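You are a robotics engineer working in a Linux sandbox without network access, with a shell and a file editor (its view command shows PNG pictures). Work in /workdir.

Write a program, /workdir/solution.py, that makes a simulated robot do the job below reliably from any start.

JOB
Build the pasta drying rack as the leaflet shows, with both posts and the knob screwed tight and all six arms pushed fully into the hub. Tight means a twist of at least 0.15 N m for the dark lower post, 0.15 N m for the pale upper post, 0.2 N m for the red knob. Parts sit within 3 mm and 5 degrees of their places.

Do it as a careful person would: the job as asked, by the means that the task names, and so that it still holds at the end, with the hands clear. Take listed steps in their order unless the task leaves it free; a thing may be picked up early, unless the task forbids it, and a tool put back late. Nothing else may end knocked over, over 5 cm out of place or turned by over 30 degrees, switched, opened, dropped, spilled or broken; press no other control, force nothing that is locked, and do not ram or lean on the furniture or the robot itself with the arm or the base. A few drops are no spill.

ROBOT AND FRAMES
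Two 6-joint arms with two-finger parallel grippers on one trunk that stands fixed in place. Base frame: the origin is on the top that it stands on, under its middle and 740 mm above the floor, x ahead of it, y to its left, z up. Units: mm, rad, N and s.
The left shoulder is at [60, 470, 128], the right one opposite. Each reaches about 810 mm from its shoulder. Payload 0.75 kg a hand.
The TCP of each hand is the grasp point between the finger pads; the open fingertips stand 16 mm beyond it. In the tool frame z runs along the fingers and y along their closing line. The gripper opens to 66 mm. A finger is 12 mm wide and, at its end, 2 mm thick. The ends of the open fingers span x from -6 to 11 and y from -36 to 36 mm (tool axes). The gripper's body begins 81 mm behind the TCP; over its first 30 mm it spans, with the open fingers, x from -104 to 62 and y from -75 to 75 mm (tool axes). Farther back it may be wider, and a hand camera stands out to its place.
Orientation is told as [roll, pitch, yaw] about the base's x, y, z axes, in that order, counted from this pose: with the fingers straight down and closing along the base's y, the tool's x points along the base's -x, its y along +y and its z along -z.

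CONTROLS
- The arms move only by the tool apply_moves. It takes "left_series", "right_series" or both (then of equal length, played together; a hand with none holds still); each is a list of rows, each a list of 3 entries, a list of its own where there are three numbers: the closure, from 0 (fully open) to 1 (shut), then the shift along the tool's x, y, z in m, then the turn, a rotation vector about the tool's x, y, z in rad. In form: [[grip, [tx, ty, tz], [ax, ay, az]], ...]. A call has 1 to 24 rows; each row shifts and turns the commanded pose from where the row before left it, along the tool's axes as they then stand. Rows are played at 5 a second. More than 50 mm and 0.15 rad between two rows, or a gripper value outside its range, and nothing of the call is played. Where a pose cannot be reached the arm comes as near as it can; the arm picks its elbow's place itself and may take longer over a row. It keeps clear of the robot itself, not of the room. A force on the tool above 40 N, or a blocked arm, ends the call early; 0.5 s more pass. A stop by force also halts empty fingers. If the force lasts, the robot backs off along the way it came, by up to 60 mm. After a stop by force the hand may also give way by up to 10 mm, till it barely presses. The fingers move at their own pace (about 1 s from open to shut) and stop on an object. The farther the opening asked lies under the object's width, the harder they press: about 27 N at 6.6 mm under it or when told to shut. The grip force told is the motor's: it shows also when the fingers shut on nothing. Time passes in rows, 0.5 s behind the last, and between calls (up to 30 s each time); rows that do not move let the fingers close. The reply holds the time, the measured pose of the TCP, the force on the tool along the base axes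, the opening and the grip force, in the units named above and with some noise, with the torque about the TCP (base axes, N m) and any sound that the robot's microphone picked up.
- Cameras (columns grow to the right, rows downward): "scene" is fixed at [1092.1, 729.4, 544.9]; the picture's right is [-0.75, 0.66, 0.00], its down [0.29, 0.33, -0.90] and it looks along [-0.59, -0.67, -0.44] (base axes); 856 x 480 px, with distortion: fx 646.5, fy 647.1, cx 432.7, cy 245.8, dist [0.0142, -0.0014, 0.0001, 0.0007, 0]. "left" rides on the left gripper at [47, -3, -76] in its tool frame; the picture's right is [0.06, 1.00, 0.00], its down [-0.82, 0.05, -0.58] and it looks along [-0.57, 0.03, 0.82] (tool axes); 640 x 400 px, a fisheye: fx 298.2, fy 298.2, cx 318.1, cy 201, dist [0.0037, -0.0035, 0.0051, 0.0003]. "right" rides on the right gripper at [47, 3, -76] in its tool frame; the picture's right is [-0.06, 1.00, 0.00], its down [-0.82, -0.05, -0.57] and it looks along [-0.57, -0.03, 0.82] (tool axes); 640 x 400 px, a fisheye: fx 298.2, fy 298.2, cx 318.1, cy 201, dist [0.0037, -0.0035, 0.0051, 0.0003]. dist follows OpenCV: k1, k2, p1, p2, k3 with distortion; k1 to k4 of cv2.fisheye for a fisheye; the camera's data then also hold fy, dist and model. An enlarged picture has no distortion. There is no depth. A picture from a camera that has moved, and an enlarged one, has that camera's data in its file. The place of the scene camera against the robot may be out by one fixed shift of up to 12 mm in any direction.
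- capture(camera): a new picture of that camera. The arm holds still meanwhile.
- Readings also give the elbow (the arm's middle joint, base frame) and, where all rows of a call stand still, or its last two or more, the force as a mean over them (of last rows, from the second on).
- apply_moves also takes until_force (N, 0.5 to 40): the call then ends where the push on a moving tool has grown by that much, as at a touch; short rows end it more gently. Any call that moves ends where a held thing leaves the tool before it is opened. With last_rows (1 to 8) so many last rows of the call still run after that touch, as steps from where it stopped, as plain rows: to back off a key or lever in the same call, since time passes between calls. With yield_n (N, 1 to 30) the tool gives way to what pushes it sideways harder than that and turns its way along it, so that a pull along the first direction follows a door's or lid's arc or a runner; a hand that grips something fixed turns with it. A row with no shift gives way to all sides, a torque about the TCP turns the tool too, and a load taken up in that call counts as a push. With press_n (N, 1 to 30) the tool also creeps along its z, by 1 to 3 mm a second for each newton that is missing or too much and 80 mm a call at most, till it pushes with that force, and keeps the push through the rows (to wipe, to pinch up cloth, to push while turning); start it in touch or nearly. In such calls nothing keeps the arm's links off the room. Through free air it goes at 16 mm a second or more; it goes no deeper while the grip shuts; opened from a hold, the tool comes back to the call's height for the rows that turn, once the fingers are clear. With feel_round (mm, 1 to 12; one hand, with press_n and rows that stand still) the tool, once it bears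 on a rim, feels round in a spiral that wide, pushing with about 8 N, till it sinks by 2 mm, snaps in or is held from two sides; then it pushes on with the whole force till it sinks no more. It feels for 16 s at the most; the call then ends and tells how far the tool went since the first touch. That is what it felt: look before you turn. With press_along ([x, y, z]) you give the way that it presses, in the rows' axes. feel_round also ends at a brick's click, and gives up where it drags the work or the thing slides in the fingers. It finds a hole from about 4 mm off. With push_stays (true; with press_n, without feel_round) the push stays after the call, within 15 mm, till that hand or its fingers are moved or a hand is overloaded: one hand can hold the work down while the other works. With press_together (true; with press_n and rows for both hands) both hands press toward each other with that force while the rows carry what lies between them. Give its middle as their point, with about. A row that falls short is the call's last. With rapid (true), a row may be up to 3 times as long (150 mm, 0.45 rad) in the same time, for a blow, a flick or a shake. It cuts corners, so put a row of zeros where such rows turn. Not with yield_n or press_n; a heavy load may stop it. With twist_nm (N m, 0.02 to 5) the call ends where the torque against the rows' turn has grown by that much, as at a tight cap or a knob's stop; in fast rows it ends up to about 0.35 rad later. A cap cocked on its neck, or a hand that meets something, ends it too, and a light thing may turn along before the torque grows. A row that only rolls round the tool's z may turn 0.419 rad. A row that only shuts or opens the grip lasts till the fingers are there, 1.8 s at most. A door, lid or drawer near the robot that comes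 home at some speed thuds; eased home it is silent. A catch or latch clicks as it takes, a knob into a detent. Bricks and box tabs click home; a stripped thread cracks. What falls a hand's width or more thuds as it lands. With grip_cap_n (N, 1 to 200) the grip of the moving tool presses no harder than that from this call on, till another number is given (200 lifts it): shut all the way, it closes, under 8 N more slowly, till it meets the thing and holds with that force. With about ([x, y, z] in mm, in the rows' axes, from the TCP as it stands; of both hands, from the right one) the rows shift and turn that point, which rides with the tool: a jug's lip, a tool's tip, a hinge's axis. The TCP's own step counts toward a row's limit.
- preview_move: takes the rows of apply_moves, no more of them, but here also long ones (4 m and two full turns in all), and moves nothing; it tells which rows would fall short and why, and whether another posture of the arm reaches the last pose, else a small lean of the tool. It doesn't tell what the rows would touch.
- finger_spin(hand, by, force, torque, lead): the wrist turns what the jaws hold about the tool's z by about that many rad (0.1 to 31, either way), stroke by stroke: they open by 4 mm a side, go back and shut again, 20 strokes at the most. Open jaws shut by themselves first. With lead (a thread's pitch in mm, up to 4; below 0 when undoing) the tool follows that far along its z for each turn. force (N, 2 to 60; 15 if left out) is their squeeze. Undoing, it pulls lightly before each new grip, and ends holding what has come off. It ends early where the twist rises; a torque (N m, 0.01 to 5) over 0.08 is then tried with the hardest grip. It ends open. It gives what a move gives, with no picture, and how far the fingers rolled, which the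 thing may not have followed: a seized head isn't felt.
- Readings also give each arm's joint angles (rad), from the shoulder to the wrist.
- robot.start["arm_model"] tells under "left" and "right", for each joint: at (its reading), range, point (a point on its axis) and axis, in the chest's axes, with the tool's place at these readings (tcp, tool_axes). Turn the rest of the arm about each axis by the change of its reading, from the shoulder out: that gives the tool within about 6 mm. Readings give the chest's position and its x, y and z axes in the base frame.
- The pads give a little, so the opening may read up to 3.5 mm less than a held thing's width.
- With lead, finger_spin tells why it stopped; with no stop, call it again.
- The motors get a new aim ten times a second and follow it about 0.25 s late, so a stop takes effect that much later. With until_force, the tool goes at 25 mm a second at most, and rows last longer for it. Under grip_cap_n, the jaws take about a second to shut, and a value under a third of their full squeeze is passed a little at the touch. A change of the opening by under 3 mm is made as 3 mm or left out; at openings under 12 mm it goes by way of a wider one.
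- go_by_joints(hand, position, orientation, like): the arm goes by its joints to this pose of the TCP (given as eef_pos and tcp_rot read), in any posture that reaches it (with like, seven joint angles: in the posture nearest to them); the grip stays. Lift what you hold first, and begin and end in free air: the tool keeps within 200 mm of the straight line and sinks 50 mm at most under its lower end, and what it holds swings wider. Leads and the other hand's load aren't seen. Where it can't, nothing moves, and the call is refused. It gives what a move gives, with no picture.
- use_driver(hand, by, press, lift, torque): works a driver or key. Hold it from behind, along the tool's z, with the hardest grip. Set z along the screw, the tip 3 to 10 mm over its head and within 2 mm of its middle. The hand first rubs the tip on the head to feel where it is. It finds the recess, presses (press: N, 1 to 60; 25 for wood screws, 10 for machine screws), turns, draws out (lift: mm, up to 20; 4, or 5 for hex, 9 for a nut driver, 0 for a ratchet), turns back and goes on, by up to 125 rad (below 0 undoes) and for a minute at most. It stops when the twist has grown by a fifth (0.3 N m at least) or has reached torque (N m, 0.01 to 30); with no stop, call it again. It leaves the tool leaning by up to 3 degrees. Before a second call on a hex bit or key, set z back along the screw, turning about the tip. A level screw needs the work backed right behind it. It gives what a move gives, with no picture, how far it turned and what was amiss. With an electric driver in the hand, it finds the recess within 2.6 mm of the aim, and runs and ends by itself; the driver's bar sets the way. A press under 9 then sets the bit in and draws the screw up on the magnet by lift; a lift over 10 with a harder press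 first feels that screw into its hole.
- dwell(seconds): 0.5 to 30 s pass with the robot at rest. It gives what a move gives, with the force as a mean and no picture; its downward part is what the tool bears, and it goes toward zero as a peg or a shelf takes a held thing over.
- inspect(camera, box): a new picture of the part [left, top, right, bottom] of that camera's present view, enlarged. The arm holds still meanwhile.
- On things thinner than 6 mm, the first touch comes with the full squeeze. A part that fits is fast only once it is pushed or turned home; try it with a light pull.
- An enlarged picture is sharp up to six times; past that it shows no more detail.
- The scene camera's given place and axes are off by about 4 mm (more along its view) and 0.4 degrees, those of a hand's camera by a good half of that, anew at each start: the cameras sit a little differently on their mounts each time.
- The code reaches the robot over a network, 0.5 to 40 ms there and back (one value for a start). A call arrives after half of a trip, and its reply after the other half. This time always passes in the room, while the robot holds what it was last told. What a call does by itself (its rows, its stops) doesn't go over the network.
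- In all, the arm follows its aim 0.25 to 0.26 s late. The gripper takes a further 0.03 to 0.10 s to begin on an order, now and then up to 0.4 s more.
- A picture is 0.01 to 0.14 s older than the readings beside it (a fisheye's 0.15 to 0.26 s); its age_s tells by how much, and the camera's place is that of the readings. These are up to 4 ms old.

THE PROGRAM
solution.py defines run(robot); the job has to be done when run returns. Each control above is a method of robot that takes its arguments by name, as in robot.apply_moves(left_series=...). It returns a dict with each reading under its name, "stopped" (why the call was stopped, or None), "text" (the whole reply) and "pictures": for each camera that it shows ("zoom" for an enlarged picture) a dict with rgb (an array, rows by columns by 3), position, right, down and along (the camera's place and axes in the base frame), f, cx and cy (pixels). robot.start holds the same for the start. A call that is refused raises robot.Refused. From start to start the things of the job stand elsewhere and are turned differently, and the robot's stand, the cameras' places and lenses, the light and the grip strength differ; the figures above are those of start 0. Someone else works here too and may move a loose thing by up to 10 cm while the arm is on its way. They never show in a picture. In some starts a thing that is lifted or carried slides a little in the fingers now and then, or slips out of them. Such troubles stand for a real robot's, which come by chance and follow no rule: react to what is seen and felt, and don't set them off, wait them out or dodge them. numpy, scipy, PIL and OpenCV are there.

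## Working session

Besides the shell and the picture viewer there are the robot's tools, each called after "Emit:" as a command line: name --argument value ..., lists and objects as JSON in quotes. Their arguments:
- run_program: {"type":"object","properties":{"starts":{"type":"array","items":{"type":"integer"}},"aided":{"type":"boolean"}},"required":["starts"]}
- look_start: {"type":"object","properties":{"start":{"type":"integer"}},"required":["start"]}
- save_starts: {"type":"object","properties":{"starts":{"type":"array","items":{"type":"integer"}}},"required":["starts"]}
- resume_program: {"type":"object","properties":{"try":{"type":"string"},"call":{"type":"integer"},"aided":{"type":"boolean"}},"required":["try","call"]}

Start 0 reads:
time_s: 0.0
left_eef_pos: [334.0, 252.8, 273.8]
left_tcp_rot: [0.009, 0.011, 0.0]
left_ft_force: [-0.7, 0.2, -0.7]
left_torque: [0.03, -0.02, -0.04]
left_opening: 65.9
left_grasp_force: 0.0
left_joint angles: [0.67, -0.012, 0.0, 1.433, 0.0, 1.735, 0.668]
left_elbow: [104.2, 434.9, 428.8]
right_eef_pos: [389.3, -625.3, 207.1]
right_tcp_rot: [0.014, 0.031, 0.0]
right_ft_force: [-0.4, 0.2, -0.2]
right_torque: [0.01, 0.01, -0.01]
right_opening: 65.9
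right_grasp_force: 0.1
right_joint angles: [-0.442, 0.04, 0.0, 1.592, -0.002, 1.545, -0.442]
right_elbow: [124.9, -500.9, 424.9]
chest position: [-0.2, 0.0, 128.0]
chest axes: [[1.0, 0.0004, 0.0], [-0.0004, 1.0, 0.0], [0.0, 0.0, 1.0]]
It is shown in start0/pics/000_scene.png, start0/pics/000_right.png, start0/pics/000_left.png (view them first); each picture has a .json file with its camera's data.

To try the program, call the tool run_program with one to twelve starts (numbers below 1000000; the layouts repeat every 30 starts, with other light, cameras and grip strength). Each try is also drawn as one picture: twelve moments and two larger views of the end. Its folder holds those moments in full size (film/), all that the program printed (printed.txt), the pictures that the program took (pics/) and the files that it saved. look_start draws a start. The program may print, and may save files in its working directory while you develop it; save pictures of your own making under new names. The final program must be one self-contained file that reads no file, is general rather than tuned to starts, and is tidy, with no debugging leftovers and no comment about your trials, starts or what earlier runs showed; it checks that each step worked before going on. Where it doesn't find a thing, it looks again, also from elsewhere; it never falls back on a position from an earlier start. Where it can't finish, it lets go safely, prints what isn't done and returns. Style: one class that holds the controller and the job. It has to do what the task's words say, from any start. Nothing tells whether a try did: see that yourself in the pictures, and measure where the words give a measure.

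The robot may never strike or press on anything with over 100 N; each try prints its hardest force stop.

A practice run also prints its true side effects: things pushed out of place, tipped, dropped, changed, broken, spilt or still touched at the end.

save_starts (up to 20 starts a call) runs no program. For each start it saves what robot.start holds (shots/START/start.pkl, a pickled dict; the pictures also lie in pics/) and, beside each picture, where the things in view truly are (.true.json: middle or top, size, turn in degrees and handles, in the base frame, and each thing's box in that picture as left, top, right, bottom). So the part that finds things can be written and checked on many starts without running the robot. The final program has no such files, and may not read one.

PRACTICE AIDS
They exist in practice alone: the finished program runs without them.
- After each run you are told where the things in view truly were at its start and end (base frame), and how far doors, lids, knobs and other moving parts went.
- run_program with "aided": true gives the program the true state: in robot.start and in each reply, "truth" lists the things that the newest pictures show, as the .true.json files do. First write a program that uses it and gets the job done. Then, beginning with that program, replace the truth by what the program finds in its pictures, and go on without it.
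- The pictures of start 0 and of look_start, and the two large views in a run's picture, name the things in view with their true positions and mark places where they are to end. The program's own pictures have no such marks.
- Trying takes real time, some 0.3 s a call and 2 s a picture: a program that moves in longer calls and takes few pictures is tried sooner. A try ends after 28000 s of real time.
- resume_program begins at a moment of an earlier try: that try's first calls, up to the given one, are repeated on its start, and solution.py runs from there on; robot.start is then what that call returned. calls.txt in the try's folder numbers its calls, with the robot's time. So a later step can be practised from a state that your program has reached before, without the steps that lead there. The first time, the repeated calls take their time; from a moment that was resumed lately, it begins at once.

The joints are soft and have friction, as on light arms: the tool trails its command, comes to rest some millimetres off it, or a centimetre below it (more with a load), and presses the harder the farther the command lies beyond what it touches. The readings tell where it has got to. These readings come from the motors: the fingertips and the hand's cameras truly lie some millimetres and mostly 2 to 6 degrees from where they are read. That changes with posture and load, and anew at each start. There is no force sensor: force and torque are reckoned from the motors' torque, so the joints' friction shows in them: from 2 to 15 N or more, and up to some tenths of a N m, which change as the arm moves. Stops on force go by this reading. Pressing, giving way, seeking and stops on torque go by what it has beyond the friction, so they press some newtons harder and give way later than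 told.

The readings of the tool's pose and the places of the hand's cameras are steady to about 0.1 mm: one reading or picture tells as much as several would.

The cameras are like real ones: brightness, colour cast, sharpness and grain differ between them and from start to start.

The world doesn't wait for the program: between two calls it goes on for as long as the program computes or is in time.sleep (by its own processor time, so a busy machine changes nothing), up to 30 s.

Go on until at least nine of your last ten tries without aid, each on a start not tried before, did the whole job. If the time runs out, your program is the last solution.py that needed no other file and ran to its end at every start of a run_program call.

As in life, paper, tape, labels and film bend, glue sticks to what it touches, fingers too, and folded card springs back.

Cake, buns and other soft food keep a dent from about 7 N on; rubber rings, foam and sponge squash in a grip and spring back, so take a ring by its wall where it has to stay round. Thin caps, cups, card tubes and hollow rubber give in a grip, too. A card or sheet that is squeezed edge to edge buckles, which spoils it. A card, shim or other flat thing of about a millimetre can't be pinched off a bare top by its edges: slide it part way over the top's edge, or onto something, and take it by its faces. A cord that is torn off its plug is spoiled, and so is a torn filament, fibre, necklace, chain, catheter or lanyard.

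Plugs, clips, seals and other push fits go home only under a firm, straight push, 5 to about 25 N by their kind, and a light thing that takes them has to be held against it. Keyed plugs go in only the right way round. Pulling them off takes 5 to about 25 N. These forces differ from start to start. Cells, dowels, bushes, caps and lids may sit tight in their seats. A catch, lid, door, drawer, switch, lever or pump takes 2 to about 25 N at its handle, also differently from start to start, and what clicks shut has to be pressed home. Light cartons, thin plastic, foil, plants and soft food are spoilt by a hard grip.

```bash
cd /workdir; ls -laR . | head -50; cat start0/pics/*.json; nproc; free -g; python3 -c "import cv2, numpy, scipy; print(cv2.__version__, numpy.__version__, scipy.__version__)"; python3 --version
```

```text
.:
total 16
drwxr-xr-x  4 agent agent 4096 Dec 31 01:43 .
drwxr-xr-x 22 root  root  4096 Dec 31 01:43 ..
drwxr-xr-x  2 agent agent 4096 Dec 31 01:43 pics
drwxr-xr-x  3 agent agent 4096 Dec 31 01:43 start0

./pics:
total 8
drwxr-xr-x 2 agent agent 4096 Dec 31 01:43 .
drwxr-xr-x 4 agent agent 4096 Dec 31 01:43 ..

./start0:
total 12
drwxr-xr-x 3 agent agent 4096 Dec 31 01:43 .
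drwxr-xr-x 4 agent agent 4096 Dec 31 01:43 ..
drwxr-xr-x 2 agent agent 4096 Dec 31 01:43 pics

./start0/pics:
total 1320
drwxr-xr-x 2 agent agent   4096 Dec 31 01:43 .
drwxr-xr-x 3 agent agent   4096 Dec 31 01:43 ..
-rw-r--r-- 1 agent agent    270 Jan  1  1970 000_left.json
-rw-r--r-- 1 agent agent 329811 Jan  1  1970 000_left.png
-rw-r--r-- 1 agent agent    273 Jan  1  1970 000_right.json
-rw-r--r-- 1 agent agent 314484 Jan  1  1970 000_right.png
-rw-r--r-- 1 agent agent    273 Jan  1  1970 000_scene.json
-rw-r--r-- 1 agent agent 683655 Jan  1  1970 000_scene.png
{"position": [288.4, 248.8, 351.2], "right": [-0.0603, 0.9981, 0.0089], "down": [0.822, 0.0446, 0.5678], "along": [0.5663, 0.0416, -0.8231], "f": 298.2, "cx": 318.1, "cy": 201.0, "fy": 298.2, "dist": [0.0037, -0.0035, 0.0051, 0.0003], "model": "fisheye", "age_s": 0.224}{"position": [344.5, -621.9, 285.5], "right": [0.0594, 0.9982, 0.0122], "down": [0.8347, -0.0564, 0.5478], "along": [0.5475, -0.0224, -0.8365], "f": 298.2, "cx": 318.1, "cy": 201.0, "fy": 298.2, "dist": [0.0037, -0.0035, 0.0051, 0.0003], "model": "fisheye", "age_s": 0.211}{"position": [1092.1, 729.4, 544.9], "right": [-0.7505, 0.6609, 0.0], "down": [0.293, 0.3327, -0.8964], "along": [-0.5924, -0.6727, -0.4433], "f": 646.5, "cx": 432.7, "cy": 245.8, "fy": 647.1, "dist": [0.0142, -0.0014, 0.0001, 0.0007, 0], "model": "radial", "age_s": 0.098}2
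               total        used        free      shared  buff/cache   available
Mem:               3           0           3           0           0           3
Swap:              0           0           0
4.12.0 2.3.5 1.16.1
Python 3.13.15
```

View /workdir/start0/pics/000_scene.png

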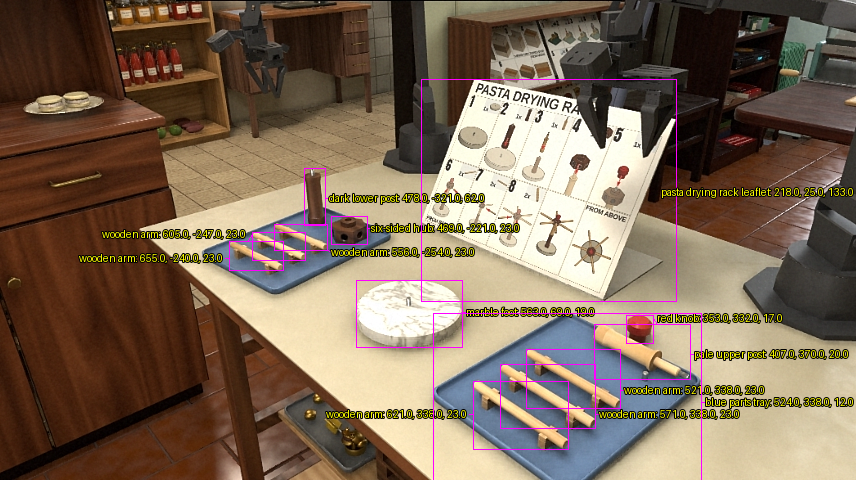

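View /workdir/start0/pics/000_right.png

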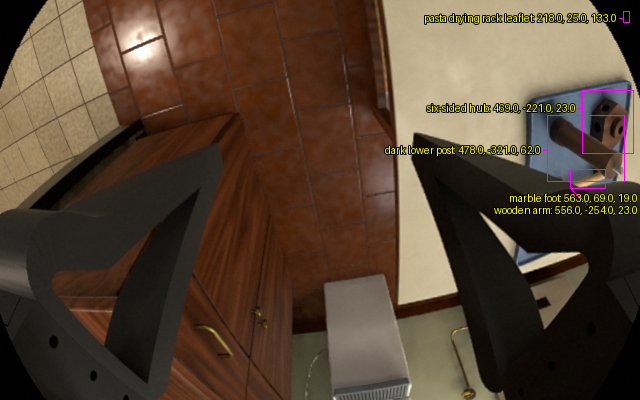

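View /workdir/start0/pics/000_left.png

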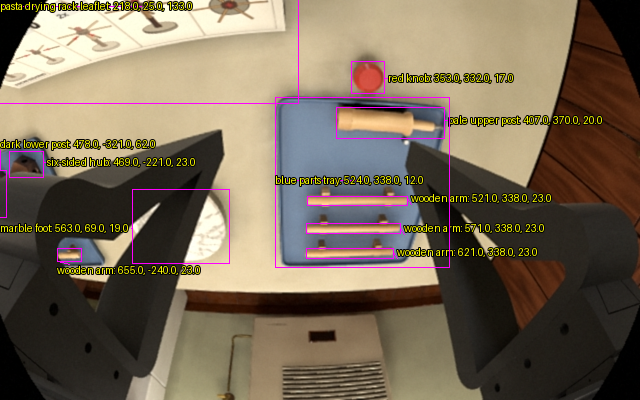

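Emit:
save_starts --starts '[0,1,2,3,4,5,6,7,8,9,10,11,12,13,14,15,16,17,18,19]'

```text
shots/0: start.pkl, pics/000_scene.true.json, pics/000_right.true.json, pics/000_left.true.json
shots/1: start.pkl, pics/000_scene.true.json, pics/000_right.true.json, pics/000_left.true.json
shots/2: start.pkl, pics/000_scene.true.json, pics/000_right.true.json, pics/000_left.true.json
shots/3: start.pkl, pics/000_scene.true.json, pics/000_right.true.json, pics/000_left.true.json
shots/4: start.pkl, pics/000_scene.true.json, pics/000_right.true.json, pics/000_left.true.json
shots/5: start.pkl, pics/000_scene.true.json, pics/000_right.true.json, pics/000_left.true.json
shots/6: start.pkl, pics/000_scene.true.json, pics/000_right.true.json, pics/000_left.true.json
shots/7: start.pkl, pics/000_scene.true.json, pics/000_right.true.json, pics/000_left.true.json
shots/8: start.pkl, pics/000_scene.true.json, pics/000_right.true.json, pics/000_left.true.json
shots/9: start.pkl, pics/000_scene.true.json, pics/000_right.true.json, pics/000_left.true.json
shots/10: start.pkl, pics/000_scene.true.json, pics/000_right.true.json, pics/000_left.true.json
shots/11: start.pkl, pics/000_scene.true.json, pics/000_right.true.json, pics/000_left.true.json
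shots/12: start.pkl, pics/000_scene.true.json, pics/000_right.true.json, pics/000_left.true.json
shots/13: start.pkl, pics/000_scene.true.json, pics/000_right.true.json, pics/000_left.true.json
shots/14: start.pkl, pics/000_scene.true.json, pics/000_right.true.json, pics/000_left.true.json
shots/15: start.pkl, pics/000_scene.true.json, pics/000_right.true.json, pics/000_left.true.json
shots/16: start.pkl, pics/000_scene.true.json, pics/000_right.true.json, pics/000_left.true.json
shots/17: start.pkl, pics/000_scene.true.json, pics/000_right.true.json, pics/000_left.true.json
shots/18: start.pkl, pics/000_scene.true.json, pics/000_right.true.json, pics/000_left.true.json
shots/19: start.pkl, pics/000_scene.true.json, pics/000_right.true.json, pics/000_left.true.json
```

Emit:
look_start --start 1

```text
time_s: 0.0
left_eef_pos: [368.5, 253.6, 220.3]
left_tcp_rot: [0.007, 0.009, 0.0]
left_ft_force: [0.0, 0.3, 0.2]
left_torque: [0.06, 0.04, 0.03]
left_opening: 66.1
left_grasp_force: 0.1
left_joint angles: [0.613, 0.065, 0.0, 1.517, 0.0, 1.571, 0.611]
left_elbow: [125.0, 425.0, 423.9]
right_eef_pos: [343.9, -86.1, 218.9]
right_tcp_rot: [-0.012, 0.005, -0.002]
right_ft_force: [0.2, 0.9, -0.9]
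right_torque: [0.01, 0.01, 0.0]
right_opening: 66.1
right_grasp_force: 0.1
right_joint angles: [0.934, 0.449, 0.0, 0.969, -0.002, 1.738, 0.935]
right_elbow: [169.2, -321.8, 373.1]
chest position: [0.0, 0.0, 127.9]
chest axes: [[1.0, 0.0, 0.0], [0.0, 1.0, 0.0], [0.0, 0.0, 1.0]]
pictures: runs/002_start1/pics/000_scene.png, runs/002_start1/pics/000_right.png, runs/002_start1/pics/000_left.png
```

```bash
cd /workdir; cat shots/0/pics/000_scene.true.json; echo; python3 -c "
import pickle
d=pickle.load(open('shots/0/start.pkl','rb'))
for k,v in d.items():
    if k=='pictures':
        for c,p in v.items(): print(c,{a:(b if a!='rgb' else b.shape) for a,b in p.items()})
    else: print(k,v)
"
```

```text
{"time_s": 0.0, "things": [{"name": "marble foot", "centre": [563.0, 69.0, 19.0], "size": [160.0, 160.0, 37.0], "yaw": -149.0, "tilt": 0, "foot_top_z": [0.0, 37.0], "box": [356, 280, 462, 347]}, {"name": "six-sided hub", "centre": [469.0, -221.0, 23.0], "size": [60.0, 69.0, 36.0], "yaw": 98.0, "tilt": 0, "foot_top_z": [5.0, 41.0], "box": [331, 216, 367, 244]}, {"name": "wooden arm", "centre": [521.0, 338.0, 23.0], "size": [140.0, 12.0, 12.0], "yaw": 90.0, "tilt": 11, "foot_top_z": [16.0, 30.0], "box": [526, 349, 620, 408]}, {"name": "wooden arm", "centre": [556.0, -254.0, 23.0], "size": [140.0, 12.0, 12.0], "yaw": 98.0, "tilt": 11, "foot_top_z": [16.0, 30.0], "box": [274, 224, 327, 250]}, {"name": "wooden arm", "centre": [571.0, 338.0, 23.0], "size": [140.0, 12.0, 12.0], "yaw": 90.0, "tilt": 11, "foot_top_z": [16.0, 30.0], "box": [500, 364, 595, 428]}, {"name": "wooden arm", "centre": [605.0, -247.0, 23.0], "size": [140.0, 12.0, 12.0], "yaw": 98.0, "tilt": 11, "foot_top_z": [16.0, 30.0], "box": [252, 232, 305, 260]}, {"name": "wooden arm", "centre": [621.0, 338.0, 23.0], "size":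 [140.0, 12.0, 12.0], "yaw": 90.0, "tilt": 11, "foot_top_z": [16.0, 30.0], "box": [473, 381, 568, 449]}, {"name": "wooden arm", "centre": [655.0, -240.0, 23.0], "size": [140.0, 12.0, 12.0], "yaw": 98.0, "tilt": 11, "foot_top_z": [16.0, 30.0], "box": [229, 241, 283, 270]}, {"name": "dark lower post", "centre": [478.0, -321.0, 62.0], "size": [34.0, 34.0, 113.0], "yaw": 98.0, "tilt": 0, "foot_top_z": [5.0, 118.0], "box": [304, 168, 325, 225]}, {"name": "pale upper post", "centre": [407.0, 370.0, 20.0], "size": [30.0, 30.0, 137.0], "yaw": -91.0, "tilt": 89, "foot_top_z": [4.0, 36.0], "box": [594, 324, 690, 379]}, {"name": "red knob", "centre": [353.0, 332.0, 17.0], "size": [34.0, 34.0, 33.0], "yaw": -30.0, "tilt": 0, "foot_top_z": [0.0, 33.0], "box": [626, 315, 653, 343]}, {"name": "pasta drying rack leaflet", "centre": [218.0, 25.0, 133.0], "size": [420.0, 193.0, 265.0], "yaw": 93.0, "tilt": 0, "foot_top_z": [0.0, 265.0], "box": [421, 79, 676, 301]}, {"name": "blue parts tray", "centre": [524.0, 338.0, 12.0], "size": [220.0, 280.0, 23.0], "yaw": 90.0, "tilt": 0, "foot_top_z": [0.0, 23.0], "box": [433, 313, 701, 492]}]}
stopped None
text time_s: 0.0
left_eef_pos: [334.0, 252.8, 273.8]
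left_tcp_rot: [0.009, 0.011, 0.0]
left_ft_force: [-0.7, 0.2, -0.7]
left_torque: [0.03, -0.02, -0.04]
left_opening: 65.9
left_grasp_force: 0.0
left_joint angles: [0.67, -0.012, 0.0, 1.433, 0.0, 1.735, 0.668]
left_elbow: [104.2, 434.9, 428.8]
right_eef_pos: [389.3, -625.3, 207.1]
right_tcp_rot: [0.014, 0.031, 0.0]
right_ft_force: [-0.4, 0.2, -0.2]
right_torque: [0.01, 0.01, -0.01]
right_opening: 65.9
right_grasp_force: 0.1
right_joint angles: [-0.442, 0.04, 0.0, 1.592, -0.002, 1.545, -0.442]
right_elbow: [124.9, -500.9, 424.9]
chest position: [-0.2, 0.0, 128.0]
chest axes: [[1.0, 0.0004, 0.0], [-0.0004, 1.0, 0.0], [0.0, 0.0, 1.0]]
time_s 0.0
left_eef_pos [334.0, 252.8, 273.8]
left_tcp_rot [0.009, 0.011, 0.0]
left_ft_force [-0.7, 0.2, -0.7]
left_torque [0.03, -0.02, -0.04]
left_opening 65.9
left_grasp_force 0.0
left_joint angles [0.67, -0.012, 0.0, 1.433, 0.0, 1.735, 0.668]
left_elbow [104.2, 434.9, 428.8]
right_eef_pos [389.3, -625.3, 207.1]
right_tcp_rot [0.014, 0.031, 0.0]
right_ft_force [-0.4, 0.2, -0.2]
right_torque [0.01, 0.01, -0.01]
right_opening 65.9
right_grasp_force 0.1
right_joint angles [-0.442, 0.04, 0.0, 1.592, -0.002, 1.545, -0.442]
right_elbow [124.9, -500.9, 424.9]
chest position [-0.2, 0.0, 128.0]
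chest axes [[1.0, 0.0004, 0.0], [-0.0004, 1.0, 0.0], [0.0, 0.0, 1.0]]
scene {'position': array([1092.1,  729.4,  544.9]), 'right': array([-0.7505,  0.6609,  0.    ]), 'down': array([ 0.293 ,  0.3327, -0.8964]), 'along': array([-0.5924, -0.6727, -0.4433]), 'f': 646.5, 'cx': 432.7, 'cy': 245.8, 'fy': 647.1, 'dist': array([ 0.0142, -0.0014,  0.0001,  0.0007,  0.    ]), 'model': 'radial', 'age_s': 0.098, 'rgb': (480, 856, 3)}
right {'position': array([ 344.5, -621.9,  285.5]), 'right': array([0.0594, 0.9982, 0.0122]), 'down': array([ 0.8347, -0.0564,  0.5478]), 'along': array([ 0.5475, -0.0224, -0.8365]), 'f': 298.2, 'cx': 318.1, 'cy': 201.0, 'fy': 298.2, 'dist': array([ 0.0037, -0.0035,  0.0051,  0.0003]), 'model': 'fisheye', 'age_s': 0.211, 'rgb': (400, 640, 3)}
left {'position': array([288.4, 248.8, 351.2]), 'right': array([-0.0603,  0.9981,  0.0089]), 'down': array([0.822 , 0.0446, 0.5678]), 'along': array([ 0.5663,  0.0416, -0.8231]), 'f': 298.2, 'cx': 318.1, 'cy': 201.0, 'fy': 298.2, 'dist': array([ 0.0037, -0.0035,  0.0051,  0.0003]), 'model': 'fisheye', 'age_s': 0.224, 'rgb': (400, 640, 3)}
arm_model {'left': {'at': [0.67108, -0.01222, 0.0, 1.43274, 0.00035, 1.73416, 0.66916], 'range': [[-3.05433, 3.05433], [-1.81514, 1.22173], [0.0, 0.0], [0.03491, 3.10669], [-3.05433, 3.05433], [-1.8326, 2.19911], [-3.05433, 3.05433]], 'point': [[60.0, 470.0, -48.0], [60.0, 470.0, 0.0], [60.0, 470.0, 0.0], [103.8, 435.2, 300.7], [258.6, 312.3, 330.7], [336.1, 250.8, 345.6], [335.0, 251.6, 240.9]], 'axis': [[0.0, 0.0, -1.0], [0.6218, 0.7832, 0.0], [0.0, 0.0, 0.0], [0.6218, 0.7832, 0.0], [-0.7744, 0.6148, -0.1497], [0.6218, 0.7831, -0.0003], [0.0105, -0.008, 0.9999]], 'slides': [False, False, False, False, False, False, False], 'tcp': [334.1, 252.4, 145.9], 'tool_axes': [[-1.0, 0.0011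, 0.0097], [0.0012, 1.0, 0.008], [-0.0097, 0.008, -0.9999]]}, 'right': {'at': [-0.44104, 0.04067, 0.0, 1.59191, -0.00122, 1.54462, -0.44087], 'range': [[-3.05433, 3.05433], [-1.81514, 1.22173], [0.0, 0.0], [0.03491, 3.10669], [-3.05433, 3.05433], [-1.8326, 2.19911], [-3.05433, 3.05433]], 'point': [[60.0, -470.0, -48.0], [60.0, -470.0, 0.0], [60.0, -470.0, 0.0], [124.8, -500.6, 297.4], [305.4, -585.8, 285.0], [395.6, -628.4, 278.8], [392.2, -627.0, 174.1]], 'axis': [[0.0, 0.0, 1.0], [0.4269, 0.9043, 0.0], [0.0, 0.0, 0.0], [0.4269, 0.9043, 0.0], [0.9026, -0.4261, -0.0618], [0.4268, 0.9043, -0.0013], [-0.0329, 0.0141, -0.9994]], 'slides': [False, False, False, False, False, False, False], 'tcp': [389.1, -625.6, 79.2], 'tool_axes': [[-0.9995, 0.0008, 0.0321], [0.0012, 0.9999, 0.0141], [-0.0321, 0.0141, -0.9994]]}}
```

View /workdir/runs/002_start1/pics/000_scene.png

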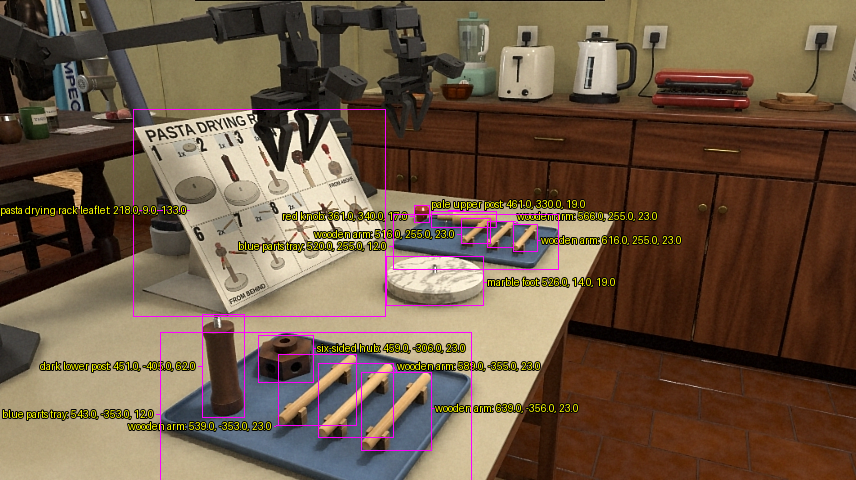

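```bash
cd /workdir; mkdir -p tools scratch; cat > tools/tab.py <<'E'
import json,glob,pickle,sys
import numpy as np
for s in range(30):
    try: d=pickle.load(open(f'shots/{s}/start.pkl','rb'))
    except: continue
    th={}
    for c in ['scene','left','right']:
        for t in json.load(open(f'shots/{s}/pics/000_{c}.true.json'))['things']:
            th[(t['name'],tuple(t['centre']))]=t
    print('START',s,'L',d['left_eef_pos'],'R',d['right_eef_pos'],'cam',d['pictures']['scene']['position'],d['pictures']['scene']['f'], 'sh',d['arm_model']['left']['point'][1],d['arm_model']['right']['point'][1], d['chest position'])
    for k,t in sorted(th.items()):
        print('    ',t['name'],t['centre'],t['size'],t['yaw'],t['tilt'])
E
python3 tools/tab.py | head -150
python3 - <<'E'
import cv2,numpy as np,pickle
ims=[]
for s in range(20):
    d=pickle.load(open(f'shots/{s}/start.pkl','rb'))
    im=d['pictures']['scene']['rgb'][:,:,::-1].copy()
    im=cv2.resize(im,(642,360))
    cv2.putText(im,str(s),(5,25),0,0.9,(0,255,255),2)
    ims.append(im)
for k in range(2):
    sub=ims[k*10:(k+1)*10]+[np.zeros_like(ims[0])]*2
    cv2.imwrite(f'scratch/m{k}.jpg',np.vstack([np.hstack(sub[i*3:i*3+3]) for i in range(4)]))
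E
```

```text
START 0 L [334.0, 252.8, 273.8] R [389.3, -625.3, 207.1] cam [1092.1  729.4  544.9] 646.5 sh [60.0, 470.0, 0.0] [60.0, -470.0, 0.0] [-0.2, 0.0, 128.0]
     blue parts tray [524.0, 338.0, 12.0] [220.0, 280.0, 23.0] 90.0 0
     dark lower post [478.0, -321.0, 62.0] [34.0, 34.0, 113.0] 98.0 0
     marble foot [563.0, 69.0, 19.0] [160.0, 160.0, 37.0] -149.0 0
     pale upper post [407.0, 370.0, 20.0] [30.0, 30.0, 137.0] -91.0 89
     pasta drying rack leaflet [218.0, 25.0, 133.0] [420.0, 193.0, 265.0] 93.0 0
     red knob [353.0, 332.0, 17.0] [34.0, 34.0, 33.0] -30.0 0
     six-sided hub [469.0, -221.0, 23.0] [60.0, 69.0, 36.0] 98.0 0
     wooden arm [521.0, 338.0, 23.0] [140.0, 12.0, 12.0] 90.0 11
     wooden arm [556.0, -254.0, 23.0] [140.0, 12.0, 12.0] 98.0 11
     wooden arm [571.0, 338.0, 23.0] [140.0, 12.0, 12.0] 90.0 11
     wooden arm [605.0, -247.0, 23.0] [140.0, 12.0, 12.0] 98.0 11
     wooden arm [621.0, 338.0, 23.0] [140.0, 12.0, 12.0] 90.0 11
     wooden arm [655.0, -240.0, 23.0] [140.0, 12.0, 12.0] 98.0 11
START 1 L [368.5, 253.6, 220.3] R [343.9, -86.1, 218.9] cam [ 893.4 -876.8  407.3] 626.6 sh [60.0, 470.0, 0.0] [60.0, -470.0, 0.0] [0.0, 0.0, 127.9]
     blue parts tray [520.0, 255.0, 12.0] [220.0, 280.0, 23.0] 90.0 0
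     blue parts tray [543.0, -353.0, 12.0] [220.0, 280.0, 23.0] 88.0 0
     dark lower post [451.0, -405.0, 62.0] [34.0, 34.0, 113.0] 88.0 0
     marble foot [526.0, 14.0, 19.0] [160.0, 160.0, 37.0] -2.0 0
     pale upper post [461.0, 330.0, 19.0] [30.0, 30.0, 137.0] 100.0 89
     pasta drying rack leaflet [218.0, 9.0, 133.0] [420.0, 193.0, 265.0] 84.0 0
     red knob [361.0, 340.0, 17.0] [34.0, 34.0, 33.0] 3.0 0
     six-sided hub [459.0, -306.0, 23.0] [60.0, 69.0, 36.0] 88.0 0
     wooden arm [516.0, 255.0, 23.0] [140.0, 12.0, 12.0] 90.0 11
     wooden arm [539.0, -353.0, 23.0] [140.0, 12.0, 12.0] 88.0 11
     wooden arm [566.0, 255.0, 23.0] [140.0, 12.0, 12.0] 90.0 11
     wooden arm [589.0, -355.0, 23.0] [140.0, 12.0, 12.0] 88.0 11
     wooden arm [616.0, 255.0, 23.0] [140.0, 12.0, 12.0] 90.0 11
     wooden arm [639.0, -356.0, 23.0] [140.0, 12.0, 12.0] 88.0 11
START 2 L [361.8, 389.1, 296.5] R [392.1, -619.2, 205.8] cam [1490.6  866.2  631.2] 646.5 sh [60.0, 470.0, 0.0] [60.0, -470.0, 0.0] [-0.1, -0.2, 127.9]
     blue parts tray [505.0, -284.0, 12.0] [220.0, 280.0, 23.0] 75.0 0
     blue parts tray [510.0, 387.0, 12.0] [220.0, 280.0, 23.0] 88.0 0
     dark lower post [404.0, -315.0, 62.0] [34.0, 34.0, 113.0] 75.0 0
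     marble foot [539.0, 67.0, 19.0] [160.0, 160.0, 37.0] -55.0 0
     pale upper post [677.0, 430.0, 15.0] [30.0, 30.0, 137.0] 74.0 89
     pasta drying rack leaflet [190.0, 112.0, 133.0] [420.0, 193.0, 265.0] 89.0 0
     red knob [676.0, 314.0, 17.0] [34.0, 34.0, 33.0] -86.0 0
     six-sided hub [434.0, -219.0, 23.0] [60.0, 69.0, 36.0] 75.0 0
     wooden arm [501.0, -283.0, 23.0] [140.0, 12.0, 12.0] 75.0 11
     wooden arm [506.0, 387.0, 23.0] [140.0, 12.0, 12.0] 88.0 11
     wooden arm [550.0, -296.0, 23.0] [140.0, 12.0, 12.0] 75.0 11
     wooden arm [556.0, 385.0, 23.0] [140.0, 12.0, 12.0] 88.0 11
     wooden arm [598.0, -309.0, 23.0] [140.0, 12.0, 12.0] 75.0 11
     wooden arm [606.0, 384.0, 23.0] [140.0, 12.0, 12.0] 88.0 11
START 3 L [307.3, 330.7, 333.2] R [289.9, 2.9, 218.2] cam [1139.7  750.5  490.4] 646.5 sh [60.0, 470.0, 0.0] [60.0, -470.0, 0.0] [-0.1, -0.0, 127.9]
     blue parts tray [513.0, -278.0, 12.0] [220.0, 280.0, 23.0] 83.0 0
     blue parts tray [522.0, 400.0, 12.0] [220.0, 280.0, 23.0] 91.0 0
     dark lower post [417.0, -323.0, 62.0] [34.0, 34.0, 113.0] 83.0 0
     marble foot [577.0, 75.0, 19.0] [160.0, 160.0, 37.0] 117.0 0
     pale upper post [479.0, 451.0, 20.0] [30.0, 30.0, 137.0] -124.0 89
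     pasta drying rack leaflet [218.0, 62.0, 133.0] [420.0, 193.0, 265.0] 82.0 0
     red knob [367.0, 381.0, 17.0] [34.0, 34.0, 33.0] -76.0 0
     six-sided hub [434.0, -224.0, 23.0] [60.0, 69.0, 36.0] 83.0 0
     wooden arm [509.0, -278.0, 23.0] [140.0, 12.0, 12.0] 83.0 11
     wooden arm [519.0, 400.0, 23.0] [140.0, 12.0, 12.0] 91.0 11
     wooden arm [559.0, -284.0, 23.0] [140.0, 12.0, 12.0] 83.0 11
     wooden arm [569.0, 401.0, 23.0] [140.0, 12.0, 12.0] 91.0 11
     wooden arm [608.0, -290.0, 23.0] [140.0, 12.0, 12.0] 83.0 11
     wooden arm [619.0, 403.0, 23.0] [140.0, 12.0, 12.0] 91.0 11
START 4 L [352.2, 226.3, 251.7] R [373.1, -656.1, 209.3] cam [1287.2  587.6  340.1] 646.5 sh [60.0, 470.0, 0.0] [60.0, -470.0, 0.0] [-0.0, 0.0, 127.9]
     blue parts tray [510.0, 285.0, 12.0] [220.0, 280.0, 23.0] 99.0 0
     blue parts tray [551.0, -358.0, 12.0] [220.0, 280.0, 23.0] 76.0 0
     dark lower post [451.0, -391.0, 62.0] [34.0, 34.0, 113.0] 76.0 0
     marble foot [474.0, -37.0, 19.0] [160.0, 160.0, 37.0] 23.0 0
     pale upper post [335.0, 314.0, 17.0] [30.0, 30.0, 137.0] 119.0 87
     pasta drying rack leaflet [239.0, -33.0, 133.0] [420.0, 193.0, 265.0] 91.0 0
     red knob [450.0, 347.0, 22.0] [34.0, 34.0, 33.0] 39.0 0
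     six-sided hub [479.0, -295.0, 23.0] [60.0, 69.0, 36.0] 76.0 0
     wooden arm [507.0, 284.0, 23.0] [140.0, 12.0, 12.0] 99.0 11
     wooden arm [548.0, -358.0, 23.0] [140.0, 12.0, 12.0] 76.0 11
     wooden arm [556.0, 292.0, 23.0] [140.0, 12.0, 12.0] 99.0 11
     wooden arm [596.0, -369.0, 23.0] [140.0, 12.0, 12.0] 76.0 11
     wooden arm [605.0, 300.0, 23.0] [140.0, 12.0, 12.0] 99.0 11
     wooden arm [645.0, -381.0, 23.0] [140.0, 12.0, 12.0] 76.0 11
START 5 L [288.4, 303.2, 348.7] R [395.9, -609.5, 205.2] cam [664.1 853.2 493.4] 523.8 sh [60.0, 470.0, 0.0] [60.0, -470.0, 0.0] [-0.1, 0.2, 128.0]
     blue parts tray [496.0, 369.0, 12.0] [220.0, 280.0, 23.0] 89.0 0
     blue parts tray [513.0, -259.0, 12.0] [220.0, 280.0, 23.0] 98.0 0
     dark lower post [432.0, -326.0, 62.0] [34.0, 34.0, 113.0] 98.0 0
     marble foot [557.0, 98.0, 19.0] [160.0, 160.0, 37.0] -72.0 0
     pale upper post [680.0, 333.0, 15.0] [30.0, 30.0, 137.0] 76.0 89
     pasta drying rack leaflet [214.0, 163.0, 133.0] [420.0, 193.0, 265.0] 95.0 0
     red knob [386.0, 348.0, 22.0] [34.0, 34.0, 33.0] -131.0 0
     six-sided hub [422.0, -227.0, 23.0] [60.0, 69.0, 36.0] 98.0 0
     wooden arm [492.0, 369.0, 23.0] [140.0, 12.0, 12.0] 89.0 11
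     wooden arm [509.0, -259.0, 23.0] [140.0, 12.0, 12.0] 98.0 11
     wooden arm [542.0, 368.0, 23.0] [140.0, 12.0, 12.0] 89.0 11
     wooden arm [558.0, -252.0, 23.0] [140.0, 12.0, 12.0] 98.0 11
     wooden arm [592.0, 367.0, 23.0] [140.0, 12.0, 12.0] 89.0 11
     wooden arm [608.0, -245.0, 23.0] [140.0, 12.0, 12.0] 98.0 11
START 6 L [313.5, 164.5, 266.5] R [345.2, -79.5, 219.1] cam [1136.   643.5  468.9] 646.5 sh [60.0, 470.0, 0.0] [60.0, -470.0, 0.0] [0.0, 0.0, 128.0]
     blue parts tray [521.0, -366.0, 12.0] [220.0, 280.0, 23.0] 64.0 0
     blue parts tray [537.0, 260.0, 12.0] [220.0, 280.0, 23.0] 93.0 0
     dark lower post [416.0, -377.0, 62.0] [34.0, 34.0, 113.0] 64.0 0
     marble foot [495.0, -66.0, 19.0] [160.0, 160.0, 37.0] -79.0 0
     pale upper post [425.0, 234.0, 20.0] [30.0, 30.0, 137.0] -71.0 89
     pasta drying rack leaflet [198.0, -113.0, 133.0] [420.0, 193.0, 265.0] 84.0 0
     red knob [364.0, 336.0, 17.0] [34.0, 34.0, 33.0] -90.0 0
     six-sided hub [464.0, -289.0, 23.0] [60.0, 69.0, 36.0] 64.0 0
     wooden arm [518.0, -364.0, 23.0] [140.0, 12.0, 12.0] 64.0 11
     wooden arm [533.0, 260.0, 23.0] [140.0, 12.0, 12.0] 93.0 11
     wooden arm [563.0, -386.0, 23.0] [140.0, 12.0, 12.0] 64.0 11
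     wooden arm [583.0, 262.0, 23.0] [140.0, 12.0, 12.0] 93.0 11
     wooden arm [608.0, -408.0, 23.0] [140.0, 12.0, 12.0] 64.0 11
     wooden arm [633.0, 265.0, 23.0] [140.0, 12.0, 12.0] 93.0 11
START 7 L [311.5, 168.5, 252.1] R [366.4, -665.8, 205.7] cam [1087.8  701.2  374.8] 646.5 sh [60.0, 470.0, 0.0] [60.0, -470.0, 0.0] [-0.0, -0.0, 128.0]
     blue parts tray [498.0, 298.0, 12.0] [220.0, 280.0, 23.0] 98.0 0
     blue parts tray [502.0, -384.0, 12.0] [220.0, 280.0, 23.0] 73.0 0
     dark lower post [400.0, -410.0, 62.0] [34.0, 34.0, 113.0] 73.0 0
     marble foot [624.0, -35.0, 19.0] [160.0, 160.0, 37.0] -90.0 0
     pale upper post [379.0, 346.0, 74.0] [30.0, 30.0, 137.0] 71.0 0
     pasta drying rack leaflet [198.0, -139.0, 133.0] [420.0, 193.0, 265.0] 97.0 0
     red knob [385.0, 236.0, 22.0] [34.0, 34.0, 33.0] -154.0 0
     six-sided hub [435.0, -315.0, 23.0] [60.0, 69.0, 36.0] 73.0 0
     wooden arm [494.0, 297.0, 23.0] [140.0, 12.0, 12.0] 98.0 11
     wooden arm [499.0, -383.0, 23.0] [140.0, 12.0, 12.0] 73.0 11
     wooden arm [544.0, 304.0, 23.0] [140.0, 12.0, 12.0] 98.0 11
     wooden arm [546.0, -397.0, 23.0] [140.0, 12.0, 12.0] 73.0 11
     wooden arm [593.0, 311.0, 23.0] [140.0, 12.0, 12.0] 98.0 11
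     wooden arm [594.0, -412.0, 23.0] [140.0, 12.0, 12.0] 73.0 11
START 8 L [398.8, 430.2, 247.8] R [394.2, -614.4, 206.2] cam [1151.4 -816.5  599.2] 638.9 sh [60.0, 470.0, 0.0] [60.0, -470.0, 0.0] [-0.0, -0.1, 128.2]
     blue parts tray [496.0, -275.0, 12.0] [220.0, 280.0, 23.0] 70.0 0
     blue parts tray [504.0, 341.0, 12.0] [220.0, 280.0, 23.0] 95.0 0
     dark lower post [393.0, -297.0, 62.0] [34.0, 34.0, 113.0] 70.0 0
     marble foot [462.0, 71.0, 19.0] [160.0, 160.0, 37.0] -40.0 0
     pale upper post [427.0, 411.0, 20.0] [30.0, 30.0, 137.0] -94.0 89
     red knob [420.0, 317.0, 22.0] [34.0, 34.0, 33.0] 107.0 0
     six-sided hub [431.0, -204.0, 23.0] [60.0, 69.0, 36.0] 70.0 0
     wooden arm [492.0, -274.0, 23.0] [140.0, 12.0, 12.0] 70.0 11
     wooden arm [500.0, 340.0, 23.0] [140.0, 12.0, 12.0] 95.0 11
     wooden arm [539.0, -291.0, 23.0] [140.0, 12.0, 12.0] 70.0 11
     wooden arm [550.0, 345.0, 23.0] [140.0, 12.0, 12.0] 95.0 11
     wooden arm [587.0, -308.0, 23.0] [140.0, 12.0, 12.0] 70.0 11
     wooden arm [600.0, 350.0, 23.0] [140.0, 12.0, 12.0] 95.0 11
START 9 L [269.9, 763.2, 269.8] R [371.0, -659.0, 205.8] cam [ 955.3 1177.9  430.2] 646.5 sh [60.0, 470.0, 0.0] [60.0, -470.0, 0.0] [0.2, 0.0, 128.1]
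     blue parts tray [541.0, -342.0, 12.0] [220.0, 280.0, 23.0] 95.0 0
     dark lower post [456.0, -405.0, 62.0] [34.0, 34.0, 113.0] 95.0 0
     marble foot [520.0, -17.0, 19.0] [160.0, 160.0, 37.0] 44.0 0
     pale upper post [340.0, 171.0, 15.0] [30.0, 30.0, 137.0] 75.0 89
     red knob [429.0, 334.0, 22.0] [34.0, 34.0, 33.0] -111.0 0
     six-sided hub [452.0, -305.0, 23.0] [60.0, 69.0, 36.0] 95.0 0
     wooden arm [535.0, 279.0, 23.0] [140.0, 12.0, 12.0] 97.0 11
     wooden arm [537.0, -343.0, 23.0] [140.0, 12.0, 12.0] 95.0 11
     wooden arm [585.0, 285.0, 23.0] [140.0, 12.0, 12.0] 97.0 11
     wooden arm [587.0, -338.0, 23.0] [140.0, 12.0, 12.0] 95.0 11
     wooden arm [634.0, 292.0, 23.0] [140.0, 12.0, 12.0] 97.0 11
     wooden arm [636.0, -333.0, 23.0] [140.0, 12.0, 12.0] 95.0 11
START 10 L [395.5, 326.9, 249.3] R [397.4, -605.3, 207.7] cam [1120.2 1145.5  497.5] 646.5 sh [60.0, 470.0, 0.0] [60.0, -470.0, 0.0] [-0.0, -0.0, 128.0]
     blue parts tray [498.0, -294.0, 12.0] [220.0, 280.0, 23.0] 71.0 0
     blue parts tray [532.0, 350.0, 12.0] [220.0, 280.0, 23.0] 90.0 0
     dark lower post [394.0, -316.0, 62.0] [34.0, 34.0, 113.0] 71.0 0
```

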